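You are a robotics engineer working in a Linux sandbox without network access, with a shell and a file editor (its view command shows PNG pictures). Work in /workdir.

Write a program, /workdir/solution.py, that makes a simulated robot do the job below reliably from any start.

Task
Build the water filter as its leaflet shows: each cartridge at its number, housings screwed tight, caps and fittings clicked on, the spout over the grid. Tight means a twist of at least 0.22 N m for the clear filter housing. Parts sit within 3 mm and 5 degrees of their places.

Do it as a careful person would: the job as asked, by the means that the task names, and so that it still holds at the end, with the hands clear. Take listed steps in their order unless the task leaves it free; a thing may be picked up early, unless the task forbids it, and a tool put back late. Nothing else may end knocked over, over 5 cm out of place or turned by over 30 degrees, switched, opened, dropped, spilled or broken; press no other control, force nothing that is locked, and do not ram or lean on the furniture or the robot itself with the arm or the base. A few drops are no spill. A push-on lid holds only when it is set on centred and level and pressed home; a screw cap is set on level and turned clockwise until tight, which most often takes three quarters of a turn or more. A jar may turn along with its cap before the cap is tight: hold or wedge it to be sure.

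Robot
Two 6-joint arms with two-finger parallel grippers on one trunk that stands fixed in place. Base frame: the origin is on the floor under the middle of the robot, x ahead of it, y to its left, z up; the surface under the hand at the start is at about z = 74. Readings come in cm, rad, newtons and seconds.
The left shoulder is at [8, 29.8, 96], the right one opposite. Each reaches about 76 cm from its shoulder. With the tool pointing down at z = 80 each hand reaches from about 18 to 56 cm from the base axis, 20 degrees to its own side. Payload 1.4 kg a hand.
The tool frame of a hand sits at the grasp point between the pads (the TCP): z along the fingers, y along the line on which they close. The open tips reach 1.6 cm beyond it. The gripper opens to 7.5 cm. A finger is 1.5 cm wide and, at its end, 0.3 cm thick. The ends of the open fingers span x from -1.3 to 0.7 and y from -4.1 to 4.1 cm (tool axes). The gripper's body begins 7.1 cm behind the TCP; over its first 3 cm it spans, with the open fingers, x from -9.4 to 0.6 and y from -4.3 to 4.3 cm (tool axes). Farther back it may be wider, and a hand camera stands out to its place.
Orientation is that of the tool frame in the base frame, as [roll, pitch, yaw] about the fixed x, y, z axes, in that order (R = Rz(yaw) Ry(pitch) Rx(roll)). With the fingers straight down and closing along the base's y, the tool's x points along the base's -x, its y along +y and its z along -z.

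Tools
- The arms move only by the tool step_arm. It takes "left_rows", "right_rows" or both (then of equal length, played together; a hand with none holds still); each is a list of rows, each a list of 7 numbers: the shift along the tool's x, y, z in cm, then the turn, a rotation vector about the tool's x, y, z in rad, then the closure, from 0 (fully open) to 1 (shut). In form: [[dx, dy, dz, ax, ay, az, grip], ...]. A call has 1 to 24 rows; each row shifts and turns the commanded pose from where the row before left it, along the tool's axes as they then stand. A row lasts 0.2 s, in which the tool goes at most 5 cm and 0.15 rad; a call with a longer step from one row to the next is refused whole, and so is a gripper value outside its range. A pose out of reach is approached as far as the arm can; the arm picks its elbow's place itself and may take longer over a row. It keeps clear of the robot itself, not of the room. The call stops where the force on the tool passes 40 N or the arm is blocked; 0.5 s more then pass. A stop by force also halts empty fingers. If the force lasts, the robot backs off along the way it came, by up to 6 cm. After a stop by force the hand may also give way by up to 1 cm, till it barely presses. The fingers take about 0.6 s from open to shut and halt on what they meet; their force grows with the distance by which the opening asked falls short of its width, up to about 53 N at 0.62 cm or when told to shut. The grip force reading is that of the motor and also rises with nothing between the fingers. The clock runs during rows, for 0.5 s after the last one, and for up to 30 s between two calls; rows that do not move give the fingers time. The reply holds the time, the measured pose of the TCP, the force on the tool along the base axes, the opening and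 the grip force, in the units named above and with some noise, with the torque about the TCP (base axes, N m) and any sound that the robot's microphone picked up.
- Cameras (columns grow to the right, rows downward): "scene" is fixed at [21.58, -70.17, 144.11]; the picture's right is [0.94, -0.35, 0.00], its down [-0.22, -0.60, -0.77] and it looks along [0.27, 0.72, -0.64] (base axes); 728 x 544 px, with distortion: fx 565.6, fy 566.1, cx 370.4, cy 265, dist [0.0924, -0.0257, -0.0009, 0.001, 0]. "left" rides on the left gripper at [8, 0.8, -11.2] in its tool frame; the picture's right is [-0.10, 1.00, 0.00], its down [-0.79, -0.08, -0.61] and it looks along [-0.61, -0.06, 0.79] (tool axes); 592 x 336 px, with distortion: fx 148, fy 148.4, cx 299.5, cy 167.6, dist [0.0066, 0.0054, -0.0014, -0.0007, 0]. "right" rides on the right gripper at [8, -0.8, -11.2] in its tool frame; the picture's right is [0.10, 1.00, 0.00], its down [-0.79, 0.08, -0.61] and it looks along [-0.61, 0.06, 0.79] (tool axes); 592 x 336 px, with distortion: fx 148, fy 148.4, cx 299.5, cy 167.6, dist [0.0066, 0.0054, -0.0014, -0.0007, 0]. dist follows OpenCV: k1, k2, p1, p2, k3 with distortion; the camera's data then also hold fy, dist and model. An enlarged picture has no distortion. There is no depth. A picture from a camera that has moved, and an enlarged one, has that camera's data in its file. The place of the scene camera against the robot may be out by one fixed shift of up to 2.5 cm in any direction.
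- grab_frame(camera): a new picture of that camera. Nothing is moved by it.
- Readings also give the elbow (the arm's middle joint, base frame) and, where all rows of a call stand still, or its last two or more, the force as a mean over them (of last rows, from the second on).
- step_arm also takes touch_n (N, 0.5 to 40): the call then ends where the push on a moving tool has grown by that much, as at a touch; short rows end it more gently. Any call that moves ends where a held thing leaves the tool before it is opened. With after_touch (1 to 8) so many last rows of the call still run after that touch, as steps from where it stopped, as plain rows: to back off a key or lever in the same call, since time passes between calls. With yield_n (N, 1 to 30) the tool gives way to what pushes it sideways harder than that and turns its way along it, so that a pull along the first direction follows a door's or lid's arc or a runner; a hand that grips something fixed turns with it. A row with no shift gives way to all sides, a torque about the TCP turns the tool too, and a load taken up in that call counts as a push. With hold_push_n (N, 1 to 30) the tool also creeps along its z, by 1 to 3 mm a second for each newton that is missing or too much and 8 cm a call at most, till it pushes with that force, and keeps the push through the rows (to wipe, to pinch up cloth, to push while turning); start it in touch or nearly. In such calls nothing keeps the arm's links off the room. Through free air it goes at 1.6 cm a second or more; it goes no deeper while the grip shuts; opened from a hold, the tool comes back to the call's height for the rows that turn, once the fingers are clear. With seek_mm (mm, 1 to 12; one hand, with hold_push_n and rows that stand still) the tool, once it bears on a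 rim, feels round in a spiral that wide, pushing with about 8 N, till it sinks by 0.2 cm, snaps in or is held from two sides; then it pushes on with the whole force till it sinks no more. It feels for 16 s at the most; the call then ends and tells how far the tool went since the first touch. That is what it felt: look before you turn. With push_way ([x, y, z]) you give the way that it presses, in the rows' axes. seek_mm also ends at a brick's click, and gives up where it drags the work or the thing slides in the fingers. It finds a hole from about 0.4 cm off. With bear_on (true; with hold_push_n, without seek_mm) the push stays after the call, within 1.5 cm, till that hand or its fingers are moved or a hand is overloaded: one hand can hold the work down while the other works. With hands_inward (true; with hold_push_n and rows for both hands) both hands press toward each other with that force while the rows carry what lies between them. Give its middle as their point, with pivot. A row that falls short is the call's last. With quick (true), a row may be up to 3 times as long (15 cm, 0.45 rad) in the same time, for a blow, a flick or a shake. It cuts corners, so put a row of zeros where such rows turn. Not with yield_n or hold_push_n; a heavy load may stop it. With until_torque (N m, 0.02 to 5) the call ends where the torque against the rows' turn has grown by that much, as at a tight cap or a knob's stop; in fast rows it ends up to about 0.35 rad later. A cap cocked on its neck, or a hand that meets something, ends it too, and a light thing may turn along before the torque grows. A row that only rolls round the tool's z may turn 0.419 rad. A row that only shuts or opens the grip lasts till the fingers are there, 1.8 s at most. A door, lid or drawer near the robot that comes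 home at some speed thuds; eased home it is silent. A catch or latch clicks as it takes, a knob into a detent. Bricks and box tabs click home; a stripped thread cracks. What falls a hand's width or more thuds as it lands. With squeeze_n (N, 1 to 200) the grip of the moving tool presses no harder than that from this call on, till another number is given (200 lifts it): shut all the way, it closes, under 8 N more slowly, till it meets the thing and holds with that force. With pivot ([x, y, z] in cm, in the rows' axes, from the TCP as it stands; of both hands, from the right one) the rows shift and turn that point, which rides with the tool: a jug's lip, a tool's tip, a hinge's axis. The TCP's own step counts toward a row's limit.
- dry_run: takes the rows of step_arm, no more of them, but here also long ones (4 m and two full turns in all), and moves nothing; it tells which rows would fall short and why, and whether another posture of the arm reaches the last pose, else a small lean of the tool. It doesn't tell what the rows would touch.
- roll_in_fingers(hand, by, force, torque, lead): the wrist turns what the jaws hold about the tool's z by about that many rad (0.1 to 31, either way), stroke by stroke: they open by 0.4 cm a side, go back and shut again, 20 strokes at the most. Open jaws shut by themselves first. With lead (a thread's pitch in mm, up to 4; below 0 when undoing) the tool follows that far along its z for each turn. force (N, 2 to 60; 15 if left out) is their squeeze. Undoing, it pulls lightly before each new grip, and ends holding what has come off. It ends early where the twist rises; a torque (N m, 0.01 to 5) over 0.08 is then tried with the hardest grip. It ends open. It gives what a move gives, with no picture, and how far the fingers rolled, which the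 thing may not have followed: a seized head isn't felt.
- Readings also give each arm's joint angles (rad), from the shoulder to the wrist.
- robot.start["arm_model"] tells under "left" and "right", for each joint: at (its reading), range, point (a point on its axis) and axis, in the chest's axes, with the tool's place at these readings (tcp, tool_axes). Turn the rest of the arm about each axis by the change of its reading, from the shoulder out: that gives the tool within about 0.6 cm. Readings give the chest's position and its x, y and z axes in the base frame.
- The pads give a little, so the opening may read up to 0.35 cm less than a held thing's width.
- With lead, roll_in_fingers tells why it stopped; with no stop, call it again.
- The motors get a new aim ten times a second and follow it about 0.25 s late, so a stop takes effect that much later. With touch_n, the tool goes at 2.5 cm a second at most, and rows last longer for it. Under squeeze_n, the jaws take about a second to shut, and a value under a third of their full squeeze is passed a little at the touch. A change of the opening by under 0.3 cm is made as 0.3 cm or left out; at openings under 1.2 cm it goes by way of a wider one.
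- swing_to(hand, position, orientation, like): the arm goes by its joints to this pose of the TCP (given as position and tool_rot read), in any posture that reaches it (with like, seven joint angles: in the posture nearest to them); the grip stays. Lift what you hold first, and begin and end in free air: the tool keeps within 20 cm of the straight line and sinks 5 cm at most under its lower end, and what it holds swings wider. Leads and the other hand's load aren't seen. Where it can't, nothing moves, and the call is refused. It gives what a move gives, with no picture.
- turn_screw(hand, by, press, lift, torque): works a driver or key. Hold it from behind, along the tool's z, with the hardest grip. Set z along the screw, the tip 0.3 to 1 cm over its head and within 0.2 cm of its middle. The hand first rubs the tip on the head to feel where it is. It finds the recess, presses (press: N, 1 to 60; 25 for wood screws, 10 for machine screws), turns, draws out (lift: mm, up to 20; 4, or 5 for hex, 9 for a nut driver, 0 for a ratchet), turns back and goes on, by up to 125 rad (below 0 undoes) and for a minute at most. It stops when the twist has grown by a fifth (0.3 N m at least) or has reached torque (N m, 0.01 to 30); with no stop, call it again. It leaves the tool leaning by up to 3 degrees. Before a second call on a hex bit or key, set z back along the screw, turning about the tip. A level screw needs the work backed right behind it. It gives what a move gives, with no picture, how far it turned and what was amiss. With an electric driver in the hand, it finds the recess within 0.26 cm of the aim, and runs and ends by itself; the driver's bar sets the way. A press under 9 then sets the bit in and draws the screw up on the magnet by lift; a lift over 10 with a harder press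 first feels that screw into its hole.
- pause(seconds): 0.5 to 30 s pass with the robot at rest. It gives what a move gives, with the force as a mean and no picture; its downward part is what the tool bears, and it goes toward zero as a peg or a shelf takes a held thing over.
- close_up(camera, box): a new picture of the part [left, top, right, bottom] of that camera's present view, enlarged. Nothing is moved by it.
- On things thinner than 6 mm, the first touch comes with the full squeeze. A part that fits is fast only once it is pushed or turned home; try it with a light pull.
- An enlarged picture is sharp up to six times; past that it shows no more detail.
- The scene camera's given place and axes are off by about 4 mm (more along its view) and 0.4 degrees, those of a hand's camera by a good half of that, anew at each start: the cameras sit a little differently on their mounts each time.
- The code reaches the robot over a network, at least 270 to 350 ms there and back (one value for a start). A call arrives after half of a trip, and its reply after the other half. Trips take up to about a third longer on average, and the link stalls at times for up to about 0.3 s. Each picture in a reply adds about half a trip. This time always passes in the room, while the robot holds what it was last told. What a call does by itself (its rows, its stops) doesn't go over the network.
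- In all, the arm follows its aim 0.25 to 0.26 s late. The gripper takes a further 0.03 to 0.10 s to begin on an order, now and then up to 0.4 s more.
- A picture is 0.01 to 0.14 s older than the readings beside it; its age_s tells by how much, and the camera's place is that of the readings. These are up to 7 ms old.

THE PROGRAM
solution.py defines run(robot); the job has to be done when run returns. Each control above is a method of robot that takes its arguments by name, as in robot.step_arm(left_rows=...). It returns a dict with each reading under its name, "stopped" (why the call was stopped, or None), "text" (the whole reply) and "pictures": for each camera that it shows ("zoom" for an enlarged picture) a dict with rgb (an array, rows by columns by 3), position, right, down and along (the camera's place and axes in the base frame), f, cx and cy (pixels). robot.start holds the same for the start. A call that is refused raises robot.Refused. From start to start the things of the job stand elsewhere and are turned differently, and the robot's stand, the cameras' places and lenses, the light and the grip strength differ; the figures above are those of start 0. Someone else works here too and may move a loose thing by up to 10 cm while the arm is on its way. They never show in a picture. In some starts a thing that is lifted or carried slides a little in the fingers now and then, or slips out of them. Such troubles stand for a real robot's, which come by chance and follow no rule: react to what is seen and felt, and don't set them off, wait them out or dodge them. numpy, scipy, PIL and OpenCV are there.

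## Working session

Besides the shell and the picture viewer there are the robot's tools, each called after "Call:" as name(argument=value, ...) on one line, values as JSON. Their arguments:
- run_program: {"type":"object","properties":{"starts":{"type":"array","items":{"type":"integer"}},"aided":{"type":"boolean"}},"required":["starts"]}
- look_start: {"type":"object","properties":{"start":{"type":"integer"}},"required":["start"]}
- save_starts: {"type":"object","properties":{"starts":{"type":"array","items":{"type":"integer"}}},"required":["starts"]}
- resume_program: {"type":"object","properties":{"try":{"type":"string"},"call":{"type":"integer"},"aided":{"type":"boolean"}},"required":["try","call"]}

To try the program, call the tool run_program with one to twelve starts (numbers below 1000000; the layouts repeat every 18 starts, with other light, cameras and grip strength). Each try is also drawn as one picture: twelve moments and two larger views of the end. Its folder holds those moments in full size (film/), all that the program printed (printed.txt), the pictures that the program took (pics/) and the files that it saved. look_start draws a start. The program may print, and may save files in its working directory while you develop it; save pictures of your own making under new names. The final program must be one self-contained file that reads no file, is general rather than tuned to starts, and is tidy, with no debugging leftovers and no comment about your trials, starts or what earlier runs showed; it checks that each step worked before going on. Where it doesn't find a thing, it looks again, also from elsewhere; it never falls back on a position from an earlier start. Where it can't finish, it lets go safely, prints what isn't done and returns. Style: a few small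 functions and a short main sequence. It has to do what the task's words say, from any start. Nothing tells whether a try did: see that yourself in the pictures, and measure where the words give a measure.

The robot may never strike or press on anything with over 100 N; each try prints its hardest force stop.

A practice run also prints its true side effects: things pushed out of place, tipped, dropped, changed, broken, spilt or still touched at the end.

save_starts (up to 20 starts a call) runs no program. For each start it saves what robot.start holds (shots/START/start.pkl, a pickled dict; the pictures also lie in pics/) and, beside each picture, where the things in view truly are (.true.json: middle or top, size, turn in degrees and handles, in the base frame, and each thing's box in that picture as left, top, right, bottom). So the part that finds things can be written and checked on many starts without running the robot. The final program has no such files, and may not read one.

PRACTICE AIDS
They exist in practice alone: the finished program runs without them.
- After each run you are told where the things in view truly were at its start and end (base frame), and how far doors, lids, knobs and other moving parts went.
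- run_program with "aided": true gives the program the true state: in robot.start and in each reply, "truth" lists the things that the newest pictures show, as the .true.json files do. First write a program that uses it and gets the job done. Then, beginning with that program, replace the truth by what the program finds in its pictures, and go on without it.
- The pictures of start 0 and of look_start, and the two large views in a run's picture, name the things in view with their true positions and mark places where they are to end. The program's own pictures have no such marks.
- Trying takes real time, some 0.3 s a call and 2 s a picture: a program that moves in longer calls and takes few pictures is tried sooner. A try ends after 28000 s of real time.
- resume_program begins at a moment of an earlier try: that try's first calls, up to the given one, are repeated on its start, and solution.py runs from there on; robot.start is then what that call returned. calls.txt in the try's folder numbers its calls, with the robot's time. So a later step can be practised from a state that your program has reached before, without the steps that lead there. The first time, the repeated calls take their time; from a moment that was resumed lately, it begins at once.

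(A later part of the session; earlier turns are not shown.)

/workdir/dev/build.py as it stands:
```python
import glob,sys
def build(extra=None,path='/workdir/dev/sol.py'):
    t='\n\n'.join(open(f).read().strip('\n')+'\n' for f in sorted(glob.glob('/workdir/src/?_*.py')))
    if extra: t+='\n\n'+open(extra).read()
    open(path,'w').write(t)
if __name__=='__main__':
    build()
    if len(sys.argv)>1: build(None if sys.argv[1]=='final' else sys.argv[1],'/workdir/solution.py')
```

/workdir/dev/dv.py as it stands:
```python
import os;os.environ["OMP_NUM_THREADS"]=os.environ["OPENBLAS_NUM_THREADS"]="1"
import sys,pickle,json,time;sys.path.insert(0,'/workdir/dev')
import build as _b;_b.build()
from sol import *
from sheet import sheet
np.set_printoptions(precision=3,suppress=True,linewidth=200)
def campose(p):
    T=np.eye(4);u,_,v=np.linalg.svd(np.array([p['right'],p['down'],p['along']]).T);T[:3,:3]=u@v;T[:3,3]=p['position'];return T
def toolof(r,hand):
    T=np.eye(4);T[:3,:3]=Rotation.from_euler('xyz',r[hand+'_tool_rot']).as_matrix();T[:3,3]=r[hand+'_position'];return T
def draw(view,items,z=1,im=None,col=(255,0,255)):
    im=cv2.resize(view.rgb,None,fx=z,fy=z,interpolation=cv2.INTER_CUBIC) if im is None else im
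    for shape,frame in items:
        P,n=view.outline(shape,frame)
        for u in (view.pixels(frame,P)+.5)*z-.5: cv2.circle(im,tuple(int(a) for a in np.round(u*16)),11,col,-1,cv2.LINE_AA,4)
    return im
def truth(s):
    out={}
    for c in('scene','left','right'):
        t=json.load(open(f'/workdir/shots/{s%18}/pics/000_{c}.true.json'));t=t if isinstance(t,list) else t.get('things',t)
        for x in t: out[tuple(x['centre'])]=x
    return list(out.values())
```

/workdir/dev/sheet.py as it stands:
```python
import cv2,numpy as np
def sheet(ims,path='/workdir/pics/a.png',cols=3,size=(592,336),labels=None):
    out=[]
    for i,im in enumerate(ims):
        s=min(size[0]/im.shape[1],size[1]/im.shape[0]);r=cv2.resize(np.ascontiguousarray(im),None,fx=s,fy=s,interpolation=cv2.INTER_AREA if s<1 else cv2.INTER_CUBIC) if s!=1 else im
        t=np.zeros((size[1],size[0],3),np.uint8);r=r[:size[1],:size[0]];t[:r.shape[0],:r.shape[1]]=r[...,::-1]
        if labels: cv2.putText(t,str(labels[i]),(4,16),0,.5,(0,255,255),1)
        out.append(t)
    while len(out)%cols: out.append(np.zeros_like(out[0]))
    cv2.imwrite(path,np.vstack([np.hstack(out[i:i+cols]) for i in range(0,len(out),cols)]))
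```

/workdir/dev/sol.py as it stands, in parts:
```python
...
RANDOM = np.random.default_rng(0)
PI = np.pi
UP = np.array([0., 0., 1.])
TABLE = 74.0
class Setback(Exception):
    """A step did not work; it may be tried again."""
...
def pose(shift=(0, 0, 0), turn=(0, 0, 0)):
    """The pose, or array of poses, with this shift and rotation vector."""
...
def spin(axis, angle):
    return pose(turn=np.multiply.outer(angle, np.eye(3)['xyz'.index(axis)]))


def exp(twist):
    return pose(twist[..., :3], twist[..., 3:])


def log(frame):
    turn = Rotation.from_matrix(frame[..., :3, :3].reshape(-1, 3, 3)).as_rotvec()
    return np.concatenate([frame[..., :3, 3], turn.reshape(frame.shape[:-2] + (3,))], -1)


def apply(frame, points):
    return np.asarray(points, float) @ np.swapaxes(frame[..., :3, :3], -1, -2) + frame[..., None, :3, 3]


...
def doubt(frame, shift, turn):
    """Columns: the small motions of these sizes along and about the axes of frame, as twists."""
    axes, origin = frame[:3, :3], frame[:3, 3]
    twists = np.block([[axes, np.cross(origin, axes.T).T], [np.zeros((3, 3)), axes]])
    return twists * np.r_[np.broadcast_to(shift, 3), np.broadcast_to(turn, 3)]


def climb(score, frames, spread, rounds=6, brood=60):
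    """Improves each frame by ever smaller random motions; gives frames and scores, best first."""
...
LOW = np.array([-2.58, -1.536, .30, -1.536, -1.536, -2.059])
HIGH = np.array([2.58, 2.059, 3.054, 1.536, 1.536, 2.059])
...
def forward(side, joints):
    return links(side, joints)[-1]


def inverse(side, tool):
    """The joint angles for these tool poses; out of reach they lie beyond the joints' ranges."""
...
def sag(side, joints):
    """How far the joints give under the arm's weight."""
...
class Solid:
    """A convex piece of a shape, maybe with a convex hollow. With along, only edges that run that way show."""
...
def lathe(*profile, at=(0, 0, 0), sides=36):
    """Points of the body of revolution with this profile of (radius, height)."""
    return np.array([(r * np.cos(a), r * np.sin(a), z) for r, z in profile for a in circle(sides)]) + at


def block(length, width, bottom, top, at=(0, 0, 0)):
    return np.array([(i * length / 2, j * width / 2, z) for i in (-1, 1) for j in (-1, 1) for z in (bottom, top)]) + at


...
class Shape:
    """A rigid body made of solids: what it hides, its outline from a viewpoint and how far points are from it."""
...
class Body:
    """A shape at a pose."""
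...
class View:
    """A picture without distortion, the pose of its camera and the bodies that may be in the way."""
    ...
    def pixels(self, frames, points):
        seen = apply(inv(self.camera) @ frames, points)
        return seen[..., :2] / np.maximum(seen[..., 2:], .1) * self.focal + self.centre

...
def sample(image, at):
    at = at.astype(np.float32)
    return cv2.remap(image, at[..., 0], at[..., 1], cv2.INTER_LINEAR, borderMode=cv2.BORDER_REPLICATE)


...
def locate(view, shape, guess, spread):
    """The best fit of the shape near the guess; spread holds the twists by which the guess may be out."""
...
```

```bash
cd /workdir/src && cat > c_parts.py <<'E'
# ---------------------------------------------------------------- the things of the job

BASE_HEIGHT = 3.3
NECKS = [(4.2, 8.8, 0), (4.2, 0, 0), (4.2, -8.8, 0)]
SPOUT_STUB, KNOB_STUB, ELBOW_STUB = (-4.4, 10.2, 0), (-4.4, -5.2, 0), (-4.4, -10.4, 0)
DISH_FRAME = (-4.4, 3, 0)
FINGER_SECTIONS = np.array([(1.45, -.52, .25), (.25, -1.35, .49), (-1.35, -2.87, .83), (-3.15, -4.94, 1.56),
                            (-5.2, -8.97, 2.42), (-6.6, -9.1, 2.3)])  # height, back edge and thickness


def base_shape():
    corner = lathe((.47, -BASE_HEIGHT), (.47, -.47), (.41, -.24), (.24, -.06), (0, 0), sides=12)
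    solids = [Solid('white', np.vstack([corner + (.1 + x, y, 0) for x in (-8.13, 8.13) for y in (-12.53, 12.53)])),
              Solid('white', block(6.2, 9.2, 0, .38, DISH_FRAME), block(5.7, 8.7, 0, .38, DISH_FRAME))]
    solids[0].edges = solids[0].edges[solids[0].edges[:, 0, 2] > .6 - BASE_HEIGHT]
    for at in NECKS:
        solids += [Solid('grey', lathe((2.38, 0), (2.38, 1.52), at=at), lathe((2.02, 0), (2.02, 1.52), at=at)),
                   Solid('grey', lathe((.6, 0), (.6, 2.5), (.4, 3), at=at, sides=24))]
    for at in (SPOUT_STUB, KNOB_STUB, ELBOW_STUB):
        solids.append(Solid('grey', lathe((.58, 0), (.58, 1.08), (.44, 1.38), at=at, sides=24)))
    return Shape(*solids)


def finger_solids(side, opening=0.):
    cuts = [[(x, side * (opening / 2 + y), z) for x in (back, .63) for y in (0, thick)]
            for z, back, thick in FINGER_SECTIONS]
    return [Solid('dark', np.vstack(pair), along=UP) for pair in zip(cuts, cuts[1:])]


BASE = base_shape()
FINGERS = {side: Shape(*finger_solids(side)) for side in (-1, 1)}
OPEN_JAWS = Shape(*finger_solids(-1, 7.5)[:4], *finger_solids(1, 7.5)[:4])
PALM = Shape(Solid('dark', block(9.6, 9.6, -9.6, -5.6, (-4.1, 0, 0))))
E
cat > e_arm.py <<'E'
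# ---------------------------------------------------------------- an arm and its camera

FULL_OPENING = 7.5
FRICTION = np.array([.001, .003, .003, .009, .009, .009])  # how far each joint trails its command
TABLE_VIEW = [152, 0, 448, 168]  # the part of a hand's picture that the gripper leaves free


class Arm:
    """An arm, commanded in true poses: its readings are corrected by what the calibration finds."""

    def __init__(self, robot, name):
        self.robot, self.name, self.side = robot, name, 1 if name == 'left' else -1
        self.offsets, self.shift = np.zeros(6), np.zeros(3)
        self.read(robot.start)
        self.aim, self.trail, self.closure = self.angles, np.zeros(6), 0.
        self.lens = robot.start['pictures'][name]
        axes = Rotation.from_matrix(np.array([self.lens[key] for key in ('right', 'down', 'along')]).T)
        self.mount = inv(forward(self.side, self.angles)) @ pose(self.lens['position'], axes.as_rotvec())
        self.load = None

    def read(self, reply):
        self.reply = reply
        turn = Rotation.from_euler('xyz', reply[f'{self.name}_tool_rot']).as_rotvec()
        self.angles = inverse(self.side, pose(reply[f'{self.name}_position'], turn))
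        self.bent = self.angles + sag(self.side, self.angles)
        self.opening = reply[f'{self.name}_gripper_width']

    @property
    def joints(self):
        return self.bent + self.offsets

    @property
    def tool(self):
        return self.place(self.joints)

    def place(self, joints):
        return pose(self.shift) @ forward(self.side, joints)

    def solve(self, tools):
        return inverse(self.side, pose(-self.shift) @ tools)

    def room(self, joints):
        """How far the joints are from the ends of their ranges."""
        return np.minimum(joints - self.offsets - LOW, HIGH - joints + self.offsets).min(-1)

    def over(self, azimuth, radius, height, lean=0., roll=0.):
        """A tool pose given from the shoulder; azimuth and roll count outward, the fingers lean away."""
        swung = pose((6, 30 * self.side, height)) @ spin('z', azimuth * self.side) @ pose((radius, 0, 0))
        return swung @ spin('y', PI - lean) @ spin('z', roll * self.side)

    def step(self, rows, **options):
        """Plays the rows; gives why they were stopped, or None."""
        rows = [[*map(float, row), self.closure] for row in rows]
        self.read(self.robot.step_arm(**{f'{self.name}_rows': rows}, **options))
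        return self.reply['stopped']

    def follow(self, path, speed=1., **options):
        """Moves through these joint angles, easing in and out and making up for the joints' friction."""
        path = np.vstack([self.joints, path])
        fine = np.vstack([path[:1]] + [np.linspace(a, b, 9)[1:] for a, b in zip(path, path[1:])])
        tools = forward(self.side, fine)
        steps = log(inv(tools[:-1]) @ tools[1:])
        way = np.r_[0, np.maximum(norm(steps[:, :3], axis=1) / 4.2, norm(steps[:, 3:], axis=1) / .115).cumsum()]
        count = int(1.45 * way[-1] / speed) + 1
        if count > 24:
            half = np.searchsorted(way, way[-1] / 2).clip(1, len(way) - 2)
            return self.follow(fine[1:half + 1], speed, **options) or self.follow(fine[half + 1:], speed, **options)
        times = np.linspace(0, 1, count + 1)
        eased = way[-1] * (times / 4 + 3 / 8 * (1 - np.cos(PI * times)))
        goals = np.array([np.interp(eased, way, joint) for joint in fine.T]).T
        goals -= np.outer(times, sag(self.side, fine[-1]) - sag(self.side, fine[0]))
        aims, trail = [self.aim], self.trail
        for change in np.diff(goals, axis=0):
            before, trail = trail, np.clip(trail + 5 * change, -FRICTION, FRICTION)
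            aims.append(aims[-1] + change + trail - before)
        tools = forward(self.side, aims)
        stopped = self.step(log(inv(tools[:-1]) @ tools[1:]), **options)
        self.aim, self.trail = aims[-1], trail
        if stopped or abs(self.aim - self.angles).max() > .06:
            self.aim, self.trail = self.angles, np.zeros(6)
        return stopped

    def line(self, tool, speed=.5, **options):
        """Moves the tool straight to a pose."""
        motion = log(inv(self.tool) @ tool)
        path = self.solve(self.tool @ exp(np.outer(np.linspace(0, 1, 6)[1:], motion)))
        if self.room(path).min() < -.02:
            raise Setback('out of reach')
        return self.follow(path, speed, **options)

    def miss(self, tool):
        """How far the tool is from a pose, in cm, counting a turn as the way that it makes at 8 cm."""
        motion = log(inv(self.tool) @ tool)
        return max(norm(motion[:3]), 8 * norm(motion[3:]))

    def settle(self, tool, within=.1, tries=4):
        for _ in range(tries):
            if self.miss(tool) < within:
                break
            self.line(tool)

    def grip(self, opening, squeeze=200):
        self.closure = float(np.clip(1 - opening / FULL_OPENING, 0, 1))
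        self.step(np.zeros((1, 6)), squeeze_n=squeeze)

    @property
    def camera(self):
        return self.tool @ self.mount

    def hand(self):
        """The bodies of the gripper as its camera sees them."""
        fingers = [Body(FINGERS[side], self.tool @ pose((0, side * self.opening / 2, 0))) for side in (-1, 1)]
        return fingers + [Body(PALM, self.tool)]

    def picture(self, box, blockers=()):
        reply = self.robot.close_up(camera=self.name, box=[int(edge) for edge in box])
        self.read(reply)
        return View(reply['pictures']['zoom'], self.camera, [*self.hand(), *blockers])

    def zoom(self, points, margin, blockers=()):
        """A picture enlarged on these points."""
        wide = View(self.lens, self.camera)
        seen = apply(inv(self.camera), points)
        at = wide.pixels(np.eye(4), points)[seen[:, 2] > 3]
        if not ((at > 0) & (at < wide.size)).all(1).any():
            raise Setback('out of sight')
        pad = margin * wide.focal / max(np.median(seen[:, 2]), 5)
        low, high = np.maximum(at.min(0) - pad, 0), np.minimum(at.max(0) + pad, wide.size)
        half = wide.size * np.clip(((high - low) / wide.size).max(), 1 / 6, 1) / 2
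        middle = np.clip((low + high) / 2, half, wide.size - half)
        return self.picture([*(middle - half), *(middle + half)], blockers)

    def find_fingers(self):
        """Corrects the camera's place on the gripper by where it sees the open fingers."""
        view = self.picture([180, 110, 420, 246])
        view.blockers = self.hand()[2:]
        fit = locate(view, OPEN_JAWS, self.tool, doubt(self.mount, .25, .005))
        return inv(fit.frame) @ self.camera if fit.support > .4 else None
E
cat > f_colours.py <<'E'
# ---------------------------------------------------------------- colours

def tints(view):
    """Per pixel: log of red and of blue over green, and log brightness, with the table at (0, 0, 0)."""
    level = np.log(cv2.GaussianBlur(view.rgb.astype(np.float32), (0, 0), .7) + 6)
    tint = np.dstack([level[..., 0] - level[..., 1], level[..., 2] - level[..., 1], level.mean(2)])
    table = np.array([-.16, -.1, 5.05], np.float32)
    for width in (.09, .05, .03):
        near = (norm(tint[..., :2] - table[:2], axis=2) < width) & (tint[..., 2] > 4.3)
        table = np.median(tint[near], axis=0) if near.mean() > .01 else table
    return tint - table
E
cat > g_calibration.py <<'E'
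# ---------------------------------------------------------------- calibration

def find_base(arm):
    """The base as one uncalibrated hand camera sees it from where it is, or None."""
    view = arm.picture([130, 0, 470, 193])
    tint = tints(view)
    white = (norm(tint[..., :2] - (.16, .1), axis=2) < .08) & (tint[..., 2] > -.1)
    white = cv2.GaussianBlur(white.astype(np.float32), (0, 0), 3)
    inner = np.array([(x, y, 0) for x in np.linspace(-7.5, 7.5, 6) for y in np.linspace(-12, 12, 8)])
    outer = np.array([(x, y, 0) for x in np.linspace(-12, 12, 7) for y in np.linspace(-16, 16, 9)
                      if abs(x) > 11 or abs(y) > 15])

    def score(frames):
        return sample(white, view.pixels(frames, inner)).mean(1) - sample(white, view.pixels(frames, outer)).mean(1)

    places = np.array([(x, y, TABLE + BASE_HEIGHT) for x in range(30, 70, 2) for y in range(-30, 30, 2)])
    frames = (pose(places)[:, None] @ spin('z', np.linspace(-.6, .6, 7))).reshape(-1, 4, 4)
    frames, _ = climb(score, frames[np.argsort(-score(frames))[:40:5]], doubt(np.eye(4), (1, 1, 0), (0, 0, .1)))
    for frame in frames[:4]:
        spread = doubt(inv(frame) @ arm.camera, 1, .03) + 0
        spread = np.hstack([spread, doubt(np.eye(4), 1, .04)])
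        close = arm.zoom(apply(frame, BASE.points), 3)
        fit = locate(close, BASE, frame, spread)
        fit = locate(close, BASE, fit.frame, spread / 3)
        if fit.support > .55:
            return fit.frame
    return None


def sight_base(arm, base, shift, turn):
    """What one picture of the base tells about the arm: its angles, the base from the camera, and a weight."""
    view = arm.zoom(apply(base, BASE.points), 1 + 2 * shift)
    wrist = inv(base) @ arm.tool @ pose((-4, 0, -15))
    spread = doubt(wrist, shift, turn)
    fit = locate(view, BASE, base, spread)
    fit = fit if fit.support > .6 else locate(view, BASE, fit.frame, spread / 2)
    if fit.support < .55 or fit.found < 200:
        return None
    play = doubt(wrist, .08, .004)
    return arm, arm.bent, inv(arm.camera) @ fit.frame, inv(np.linalg.cholesky(9 * inv(fit.certainty) + play @ play.T))


def adjust(arms, mounts, sights, base):
    """Sets the joint offsets, shoulder shift and camera mount that bring all sights to one base; gives that."""
    likely = np.r_[9, 9, 1, np.tile([.02, .02, .02, .05, .04, .04, .4, .3, .3, .05, .05, .1, .004, .004, .004], 2)]

    def misses(values):
        frame = pose((*values[:2], 0)) @ base @ spin('z', values[2])
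        out = [values / likely]
        for arm, own in zip(arms, values[3:].reshape(2, -1)):
            arm.offsets, arm.shift, arm.mount = own[:6], own[6:9], mounts[arm] @ exp(own[9:])
            mine = [sight[1:] for sight in sights if sight[0] is arm]
            if mine:
                angles, seen, weights = map(np.array, zip(*mine))
                error = log(inv(frame) @ arm.place(angles + arm.offsets) @ arm.mount @ seen)
                out.append((weights @ error[..., None]).ravel())
        return np.concatenate(out)

    values = least_squares(misses, np.zeros(len(likely)), x_scale=likely, loss='soft_l1', f_scale=3).x
    misses(values)
    return pose((*values[:2], 0)) @ base @ spin('z', values[2])


def level(frame, height):
    """The frame set upright at this height."""
    return pose((*frame[:2, 3], height), (0, 0, np.arctan2(frame[1, 0], frame[0, 0])))


def park(arm):
    arm.follow([arm.solve(arm.over(.7, 22, 102, .15))])


def calibrate(arms):
    """Finds the base, and calibrates both arms by looking at it from several postures; gives the base's pose."""
    base, sights, mounts = None, [], {arm: arm.mount for arm in arms}
    for arm in arms:
        arm.grip(FULL_OPENING)
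        arm.follow([arm.solve(arm.over(arm.joints[0] * arm.side, 26, 103, .15))])
    for arm in arms:
        park(arm)
    for arm in arms:
        for azimuth, radius in ((-.6, 37), (-.85, 42), (-.35, 34), (-.6, 45)):
            arm.follow([arm.solve(arm.over(azimuth, radius, 103, .45))])
            mount = arm.find_fingers()
            arm.mount = mounts[arm] = mounts[arm] if mount is None else mount
            seen = find_base(arm)
            if seen is not None:
                break
        else:
            raise Setback('the base is not found')
        sights.append(sight_base(arm, seen, .2, .01))
        base = adjust(arms, mounts, [s for s in sights if s], level(seen, TABLE + BASE_HEIGHT) if base is None else base)
        for joints in calibration_postures(arm, base):
            arm.follow([joints])
            sights.append(sight_base(arm, base, .5, .025))
            base = adjust(arms, mounts, [s for s in sights if s], base)
        park(arm)
    return base, sights


def calibration_postures(arm, base):
    """Varied postures above all parts, in which the base lies in the free part of the picture."""
    count = 4000
    tools = np.array([arm.over(*values) for values in RANDOM.uniform((-1.1, 26, 96, 0, 0), (0, 52, 102, .8, 0), (400, 5))])
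    tools = (tools[:, None] @ exp(RANDOM.uniform(-1, 1, (400, count // 400, 6)) * (0, 0, 0, .5, 0, 1.4))).reshape(-1, 4, 4)
    joints = arm.solve(tools)
    at = View(arm.lens, np.eye(4)).pixels(inv(tools @ arm.mount) @ base, [(0, 0, 0)])[:, 0]
    behind = apply(inv(base), tools[:, :3, 3])[:, 0] > 0
    joints = joints[(arm.room(joints) > .1) & (abs(at - (300, 95)) < (70, 30)).all(1) & ~behind]
    chosen = [arm.joints]
    while len(chosen) < 6 and len(joints):
        chosen.append(joints[norm(joints[:, None] - chosen, axis=2).min(1).argmax()])
    return sorted(chosen[1:], key=lambda angles: angles[5])
E
cat > /workdir/dev/x1.py <<'E'
import pickle,time
SURVEY=[(-.9,42,.3),(-.85,24,.1),(-.35,24,.1),(-.4,42,.3),(.05,42,.3),(.1,24,.1),(.5,38,.25)]
def run(robot):
    np.set_printoptions(precision=3,suppress=True,linewidth=200)
    arms=[Arm(robot,n) for n in('left','right')];t=time.process_time()
    base,sights=calibrate(arms)
    print('base',base[:3,3],log(base)[5].round(3),[s is not None for s in sights].count(True),len(sights),'cpu',round(time.process_time()-t),'t',arms[1].reply['time_s'])
    out={'base':base,'views':[],'arms':{a.name:(a.offsets,a.shift,a.mount) for a in arms},'sights':[(s[0].name,*s[1:]) for s in sights if s],'moves':[]}
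    for a in arms:
        for az,r,lean in SURVEY:
            T=a.over(az,r,102,lean);a.follow([a.solve(T)]);e=[a.miss(T)]
            if az in(-.4,.1):
                for i in range(3): a.line(T);e.append(a.miss(T))
                out['moves'].append(e)
            v=a.picture(TABLE_VIEW)
            out['views'].append((a.name,dict(rgb=v.rgb,f=v.focal,cx=v.centre[0],cy=v.centre[1]),v.camera,a.tool))
        park(a)
    print(np.array(out['moves']).ravel())
    pickle.dump(out,open('log.pkl','wb'))
E
cd /workdir/dev && python build.py x1.py && python -c "
import time;t=time.time();import sol;print(time.time()-t)"
```

```text
0.6831090450286865
```

Call:
run_program(starts=[0,15])

```text
start 0: the program crashed; ended at 19 s after 8 calls; force stops 0; side effects: none; picture: runs/007_start0/film.png
truly, at the start (base frame, cm): red seal ring middle [57.2, -20.2, 76.0], turned -87.0 degrees; white filter cartridge middle [43.6, 26.3, 79.1], turned 63.0 degrees; red seal ring middle [57.5, -28.6, 76.0], turned -87.0 degrees; black filter cartridge middle [47.0, 35.1, 79.1], turned 24.0 degrees; red seal ring middle [57.9, -37.0, 76.0], turned -87.0 degrees; orange filter cartridge middle [36.3, 21.2, 79.1], turned -160.0 degrees; grey drip dish middle [32.1, 7.4, 74.8], turned -131.0 degrees; steel drip grid middle [32.3, -30.7, 75.1], turned -113.0 degrees; blue end cap middle [32.1, 27.7, 74.7], turned -169.0 degrees; clear filter housing middle [55.0, 21.2, 76.9], turned 89.0 degrees; blue end cap middle [27.1, 19.1, 74.7], turned 35.0 degrees; clear filter housing middle [56.0, 30.4, 79.8], turned -76.0 degrees; blue end cap middle [40.2, 37.8, 74.7], turned -174.0 degrees; clear filter housing middle [56.5, 38.3, 79.8], turned -90.0 degrees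; curved spout middle [49.6, -23.6, 76.1], turned -57.0 degrees; black flow knob middle [35.2, -1.8, 75.2], turned -105.0 degrees
truly, at the end (base frame, cm): red seal ring middle [57.2, -20.2, 76.0], turned -87.0 degrees; white filter cartridge middle [43.6, 26.3, 79.1], turned 63.0 degrees; red seal ring middle [57.5, -28.6, 76.0], turned -87.0 degrees; black filter cartridge middle [47.0, 35.1, 79.1], turned 24.0 degrees; red seal ring middle [57.9, -37.0, 76.0], turned -87.0 degrees; orange filter cartridge middle [36.3, 21.2, 79.1], turned -160.0 degrees; grey drip dish middle [32.1, 7.4, 74.8], turned -131.0 degrees; steel drip grid middle [32.3, -30.7, 75.1], turned -113.0 degrees; blue end cap middle [32.1, 27.7, 74.7], turned -169.0 degrees; clear filter housing middle [55.0, 21.2, 76.9], turned 89.0 degrees; blue end cap middle [27.1, 19.1, 74.7], turned 35.0 degrees; clear filter housing middle [56.0, 30.4, 79.8], turned -76.0 degrees; blue end cap middle [40.2, 37.8, 74.7], turned -174.0 degrees; clear filter housing middle [56.5, 38.3, 79.8], turned -90.0 degrees; curved spout middle [49.6, -23.6, 76.1], turned -57.0 degrees; black flow knob middle [35.2, -1.8, 75.2], turned -105.0 degrees
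Traceback (most recent call last):
  File "solution.py", line 682, in run
    base,sights=calibrate(arms)
                ~~~~~~~~~^^^^^^
  File "solution.py", line 645, in calibrate
    mount = arm.find_fingers()
  File "solution.py", line 543, in find_fingers
    view = self.picture([180, 110, 420, 246])
  File "solution.py", line 525, in picture
    self.read(reply)
    ~~~~~~~~~^^^^^^^
  File "solution.py", line 431, in read
    turn = Rotation.from_euler('xyz', reply[f'{self.name}_tool_rot']).as_rotvec()
                                      ~~~~~^^^^^^^^^^^^^^^^^^^^^^^^^
KeyError: 'left_tool_rot'

start 15: the program crashed; ended at 17 s after 8 calls; force stops 0; side effects: none; picture: runs/007_start15/film.png
truly, at the start (base frame, cm): red seal ring middle [62.1, -18.5, 76.0], turned -90.0 degrees; white filter cartridge middle [47.0, 27.3, 79.1], turned 1.0 degrees; red seal ring middle [62.1, -26.9, 76.0], turned -90.0 degrees; black filter cartridge middle [53.3, 32.4, 79.1], turned 33.0 degrees; red seal ring middle [62.2, -35.3, 76.0], turned -90.0 degrees; orange filter cartridge middle [53.1, 24.4, 79.1], turned 62.0 degrees; grey drip dish middle [37.3, -19.7, 74.8], turned -24.0 degrees; steel drip grid middle [47.8, -35.9, 75.1], turned -44.0 degrees; blue end cap middle [35.0, 15.1, 74.7], turned 13.0 degrees; clear filter housing middle [63.3, 21.2, 76.9], turned 16.0 degrees; blue end cap middle [35.6, 25.5, 74.7], turned -22.0 degrees; clear filter housing middle [65.8, 29.5, 76.9], turned 129.0 degrees; blue end cap middle [40.1, 31.4, 74.7], turned -99.0 degrees; clear filter housing middle [66.9, 42.4, 76.9], turned -48.0 degrees; curved spout middle [48.3, -21.1, 75.7], turned 96.0 degrees; black flow knob middle [36.1,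 -32.6, 75.2], turned 81.0 degrees
truly, at the end (base frame, cm): red seal ring middle [62.1, -18.5, 76.0], turned -90.0 degrees; white filter cartridge middle [47.0, 27.3, 79.1], turned 1.0 degrees; red seal ring middle [62.1, -26.9, 76.0], turned -90.0 degrees; black filter cartridge middle [53.3, 32.4, 79.1], turned 33.0 degrees; red seal ring middle [62.2, -35.3, 76.0], turned -90.0 degrees; orange filter cartridge middle [53.1, 24.4, 79.1], turned 62.0 degrees; grey drip dish middle [37.3, -19.7, 74.8], turned -24.0 degrees; steel drip grid middle [47.8, -35.9, 75.1], turned -44.0 degrees; blue end cap middle [35.0, 15.1, 74.7], turned 13.0 degrees; clear filter housing middle [63.3, 21.2, 76.9], turned 16.0 degrees; blue end cap middle [35.6, 25.5, 74.7], turned -22.0 degrees; clear filter housing middle [65.8, 29.5, 76.9], turned 129.0 degrees; blue end cap middle [40.1, 31.4, 74.7], turned -99.0 degrees; clear filter housing middle [66.9, 42.4, 76.9], turned -48.0 degrees; curved spout middle [48.3, -21.1, 75.7], turned 96.0 degrees; black flow knob middle [36.1, -32.6, 75.2], turned 81.0 degrees
Traceback (most recent call last):
  File "solution.py", line 682, in run
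    base,sights=calibrate(arms)
                ~~~~~~~~~^^^^^^
  File "solution.py", line 645, in calibrate
    mount = arm.find_fingers()
  File "solution.py", line 543, in find_fingers
    view = self.picture([180, 110, 420, 246])
  File "solution.py", line 525, in picture
    self.read(reply)
    ~~~~~~~~~^^^^^^^
  File "solution.py", line 431, in read
    turn = Rotation.from_euler('xyz', reply[f'{self.name}_tool_rot']).as_rotvec()
                                      ~~~~~^^^^^^^^^^^^^^^^^^^^^^^^^
KeyError: 'left_tool_rot'
```

```bash
cd /workdir/src && python - <<'E'
s=open('e_arm.py').read()
s=s.replace('''        axes = Rotation.from_matrix(np.array([self.lens[key] for key in ('right', 'down', 'along')]).T)
        self.mount = inv(forward(self.side, self.angles)) @ pose(self.lens['position'], axes.as_rotvec())
''','''        self.mount = self.stated_mount = inv(forward(self.side, self.angles)) @ camera_pose(self.lens)
''')
s=s.replace('''        self.angles = inverse(self.side, pose(reply[f'{self.name}_position'], turn))
        self.bent = self.angles + sag(self.side, self.angles)
        self.opening = reply[f'{self.name}_gripper_width']
''','''        self.note(pose(reply[f'{self.name}_position'], turn))
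        self.opening = reply[f'{self.name}_gripper_width']

    def note(self, tool):
        self.angles = inverse(self.side, tool)
        self.bent = self.angles + sag(self.side, self.angles)
''')
s=s.replace('''        reply = self.robot.close_up(camera=self.name, box=[int(edge) for edge in box])
        self.read(reply)
        return View(reply['pictures']['zoom'], self.camera, [*self.hand(), *blockers])
''','''        picture = self.robot.close_up(camera=self.name, box=[int(edge) for edge in box])['pictures']['zoom']
        self.note(camera_pose(picture) @ inv(self.stated_mount))
        return View(picture, self.camera, [*self.hand(), *blockers])
''')
s=s.replace('''class Arm:
''','''def camera_pose(picture):
    axes = Rotation.from_matrix(np.array([picture[key] for key in ('right', 'down', 'along')]).T)
    return pose(picture['position'], axes.as_rotvec())


class Arm:
''')
open('e_arm.py','w').write(s)
E
cd ../dev; python build.py x1.py; cat > /tmp/m.py <<'E'
exec(open('/workdir/dev/dv.py').read())
class R:
    start=pickle.load(open('/workdir/shots/0/start.pkl','rb'))
a=Arm(R,'left');a2=Arm(R,'right')
for arm in(a,a2):
    for p in [(.7,22,102,.15),(0,26,103,.15),(-.6,37,103,.45),(-.85,42,103,.45),(-.6,45,103,.45),(0,42,102,.3),(0,24,102,.1),(0,38,102,.25)]: q=arm.solve(arm.over(*p));print(p,q,arm.room(q).round(2))
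    print(np.array(calibration_postures(arm,pose((49,2,77.3)))))
    break
R.start=pickle.load(open('/workdir/shots/1/start.pkl','rb'));b=Arm(R,'left');print(log(a.mount),log(b.mount))
E
python /tmp/m.py
```

```text
(0.7, 22, 102, 0.15) [ 0.7   -0.156  1.794  1.353  0.     0.   ] 0.18
(0, 26, 103, 0.15) [ 0.     0.002  1.609  1.381 -0.     0.   ] 0.16
(-0.6, 37, 103, 0.45) [-0.6    0.14   1.496  1.056 -0.    -0.   ] 0.48
(-0.85, 42, 103, 0.45) [-0.85   0.346  1.237  1.109 -0.    -0.   ] 0.43
(-0.6, 45, 103, 0.45) [-0.6    0.486  1.035  1.171 -0.    -0.   ] 0.37
(0, 42, 102, 0.3) [ 0.     0.512  1.007  1.322 -0.     0.   ] 0.21
(0, 24, 102, 0.1) [ 0.    -0.035  1.688  1.388 -0.     0.   ] 0.15
(0, 38, 102, 0.25) [ 0.     0.38   1.197  1.315 -0.     0.   ] 0.22
[[-0.674  0.655  1.021  1.197 -0.366 -1.385]
 [-0.145 -0.208  2.49  -0.061  0.701 -1.083]
 [-1.192 -0.143  2.048  0.712 -0.609 -0.368]
 [-1.035 -0.154  2.198  0.24  -0.425  1.17 ]
 [-0.537  0.576  1.032  1.163  0.143  1.287]]
[  7.999   0.808 -11.247  -0.495  -0.548   1.604] [  7.894   0.797 -11.275  -0.495  -0.547   1.602]
```

Call:
run_program(starts=[0,15])

```text
start 0: the program ran to its end; ended at 155 s after 83 calls; force stops 0; side effects: none; picture: runs/008_start0/film.png
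truly, at the start (base frame, cm): red seal ring middle [57.2, -20.2, 76.0], turned -87.0 degrees; white filter cartridge middle [43.6, 26.3, 79.1], turned 63.0 degrees; red seal ring middle [57.5, -28.6, 76.0], turned -87.0 degrees; black filter cartridge middle [47.0, 35.1, 79.1], turned 24.0 degrees; red seal ring middle [57.9, -37.0, 76.0], turned -87.0 degrees; orange filter cartridge middle [36.3, 21.2, 79.1], turned -160.0 degrees; grey drip dish middle [32.1, 7.4, 74.8], turned -131.0 degrees; steel drip grid middle [32.3, -30.7, 75.1], turned -113.0 degrees; blue end cap middle [32.1, 27.7, 74.7], turned -169.0 degrees; clear filter housing middle [55.0, 21.2, 76.9], turned 89.0 degrees; blue end cap middle [27.1, 19.1, 74.7], turned 35.0 degrees; clear filter housing middle [56.0, 30.4, 79.8], turned -76.0 degrees; blue end cap middle [40.2, 37.8, 74.7], turned -174.0 degrees; clear filter housing middle [56.5, 38.3, 79.8], turned -90.0 degrees; curved spout middle [49.6, -23.6, 76.1], turned -57.0 degrees; black flow knob middle [35.2, -1.8, 75.2], turned -105.0 degrees
truly, at the end (base frame, cm): red seal ring middle [57.2, -20.2, 76.0], turned -87.0 degrees; white filter cartridge middle [43.6, 26.3, 79.1], turned 63.0 degrees; red seal ring middle [57.5, -28.6, 76.0], turned -87.0 degrees; black filter cartridge middle [47.0, 35.1, 79.1], turned 24.0 degrees; red seal ring middle [57.9, -37.0, 76.0], turned -87.0 degrees; orange filter cartridge middle [36.3, 21.2, 79.1], turned -160.0 degrees; grey drip dish middle [32.1, 7.4, 74.8], turned -131.0 degrees; steel drip grid middle [32.3, -30.7, 75.1], turned -113.0 degrees; blue end cap middle [32.1, 27.7, 74.7], turned -169.0 degrees; clear filter housing middle [55.0, 21.2, 76.9], turned 89.0 degrees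; blue end cap middle [27.1, 19.1, 74.7], turned 35.0 degrees; clear filter housing middle [56.0, 30.4, 79.8], turned -76.0 degrees; blue end cap middle [40.2, 37.8, 74.7], turned -174.0 degrees; clear filter housing middle [56.5, 38.3, 79.8], turned -90.0 degrees; curved spout middle [49.6, -23.6, 76.1], turned -57.0 degrees; black flow knob middle [35.2, -1.8, 75.2], turned -105.0 degrees
base [48.908  2.456 77.3  ] 0.019 12 12 cpu 8 t 94.3
[0.13  0.066 0.368 0.275 0.385 0.076 0.201 0.038 0.235 0.149 0.112 0.112 0.291 0.124 0.157 0.118]

start 15: the program ran to its end; ended at 152 s after 82 calls; force stops 0; side effects: none; picture: runs/008_start15/film.png
truly, at the start (base frame, cm): red seal ring middle [62.1, -18.5, 76.0], turned -90.0 degrees; white filter cartridge middle [47.0, 27.3, 79.1], turned 1.0 degrees; red seal ring middle [62.1, -26.9, 76.0], turned -90.0 degrees; black filter cartridge middle [53.3, 32.4, 79.1], turned 33.0 degrees; red seal ring middle [62.2, -35.3, 76.0], turned -90.0 degrees; orange filter cartridge middle [53.1, 24.4, 79.1], turned 62.0 degrees; grey drip dish middle [37.3, -19.7, 74.8], turned -24.0 degrees; steel drip grid middle [47.8, -35.9, 75.1], turned -44.0 degrees; blue end cap middle [35.0, 15.1, 74.7], turned 13.0 degrees; clear filter housing middle [63.3, 21.2, 76.9], turned 16.0 degrees; blue end cap middle [35.6, 25.5, 74.7], turned -22.0 degrees; clear filter housing middle [65.8, 29.5, 76.9], turned 129.0 degrees; blue end cap middle [40.1, 31.4, 74.7], turned -99.0 degrees; clear filter housing middle [66.9, 42.4, 76.9], turned -48.0 degrees; curved spout middle [48.3, -21.1, 75.7], turned 96.0 degrees; black flow knob middle [36.1, -32.6, 75.2], turned 81.0 degrees
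truly, at the end (base frame, cm): red seal ring middle [62.1, -18.5, 76.0], turned -90.0 degrees; white filter cartridge middle [47.0, 27.3, 79.1], turned 1.0 degrees; red seal ring middle [62.1, -26.9, 76.0], turned -90.0 degrees; black filter cartridge middle [53.3, 32.4, 79.1], turned 33.0 degrees; red seal ring middle [62.2, -35.3, 76.0], turned -90.0 degrees; orange filter cartridge middle [53.1, 24.4, 79.1], turned 62.0 degrees; grey drip dish middle [37.3, -19.7, 74.8], turned -24.0 degrees; steel drip grid middle [47.8, -35.9, 75.1], turned -44.0 degrees; blue end cap middle [35.0, 15.1, 74.7], turned 13.0 degrees; clear filter housing middle [63.3, 21.2, 76.9], turned 16.0 degrees; blue end cap middle [35.6, 25.5, 74.7], turned -22.0 degrees; clear filter housing middle [65.8, 29.5, 76.9], turned 129.0 degrees; blue end cap middle [40.1, 31.4, 74.7], turned -99.0 degrees; clear filter housing middle [66.9, 42.4, 76.9], turned -48.0 degrees; curved spout middle [48.3, -21.1, 75.7], turned 96.0 degrees; black flow knob middle [36.1, -32.6, 75.2], turned 81.0 degrees
base [53.78   2.493 77.3  ] 0.013 12 12 cpu 9 t 91.3
[0.271 0.114 0.143 0.125 0.129 0.117 0.095 0.09  0.183 0.123 0.249 0.118 0.158 0.085 0.127 0.115]
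```

```bash
cd /workdir/dev; cat > /tmp/s1.py <<'E'
exec(open('/workdir/dev/dv.py').read())
L=pickle.load(open(f'/workdir/runs/{sys.argv[1]}/log.pkl','rb'))
ims=[v[1]['rgb'] for v in L['views']]
X,Y=np.meshgrid(np.arange(85,10,-.2),np.arange(70,-70,-.2),indexing='ij');P=np.stack([X,Y,X*0+74],-1)
acc=[];cnt=0
for h,p,C,T in L['views']:
    V=View(p,C);uv=V.pixels(np.eye(4),P);ok=((uv>0)&(uv<V.size-(1,40))).all(-1);im=sample(V.rgb,uv).astype(float);im[~ok]=np.nan;acc.append(im);cnt=cnt+ok
ims+=[np.nan_to_num(np.nanmedian(acc,0)).astype(np.uint8),cv2.applyColorMap((cnt*25).clip(0,255).astype(np.uint8),cv2.COLORMAP_JET)[...,::-1]]
sheet(ims,cols=4,size=(500,284))
E
python /tmp/s1.py 008_start15 2>/dev/null
```

```text
(no output)
```

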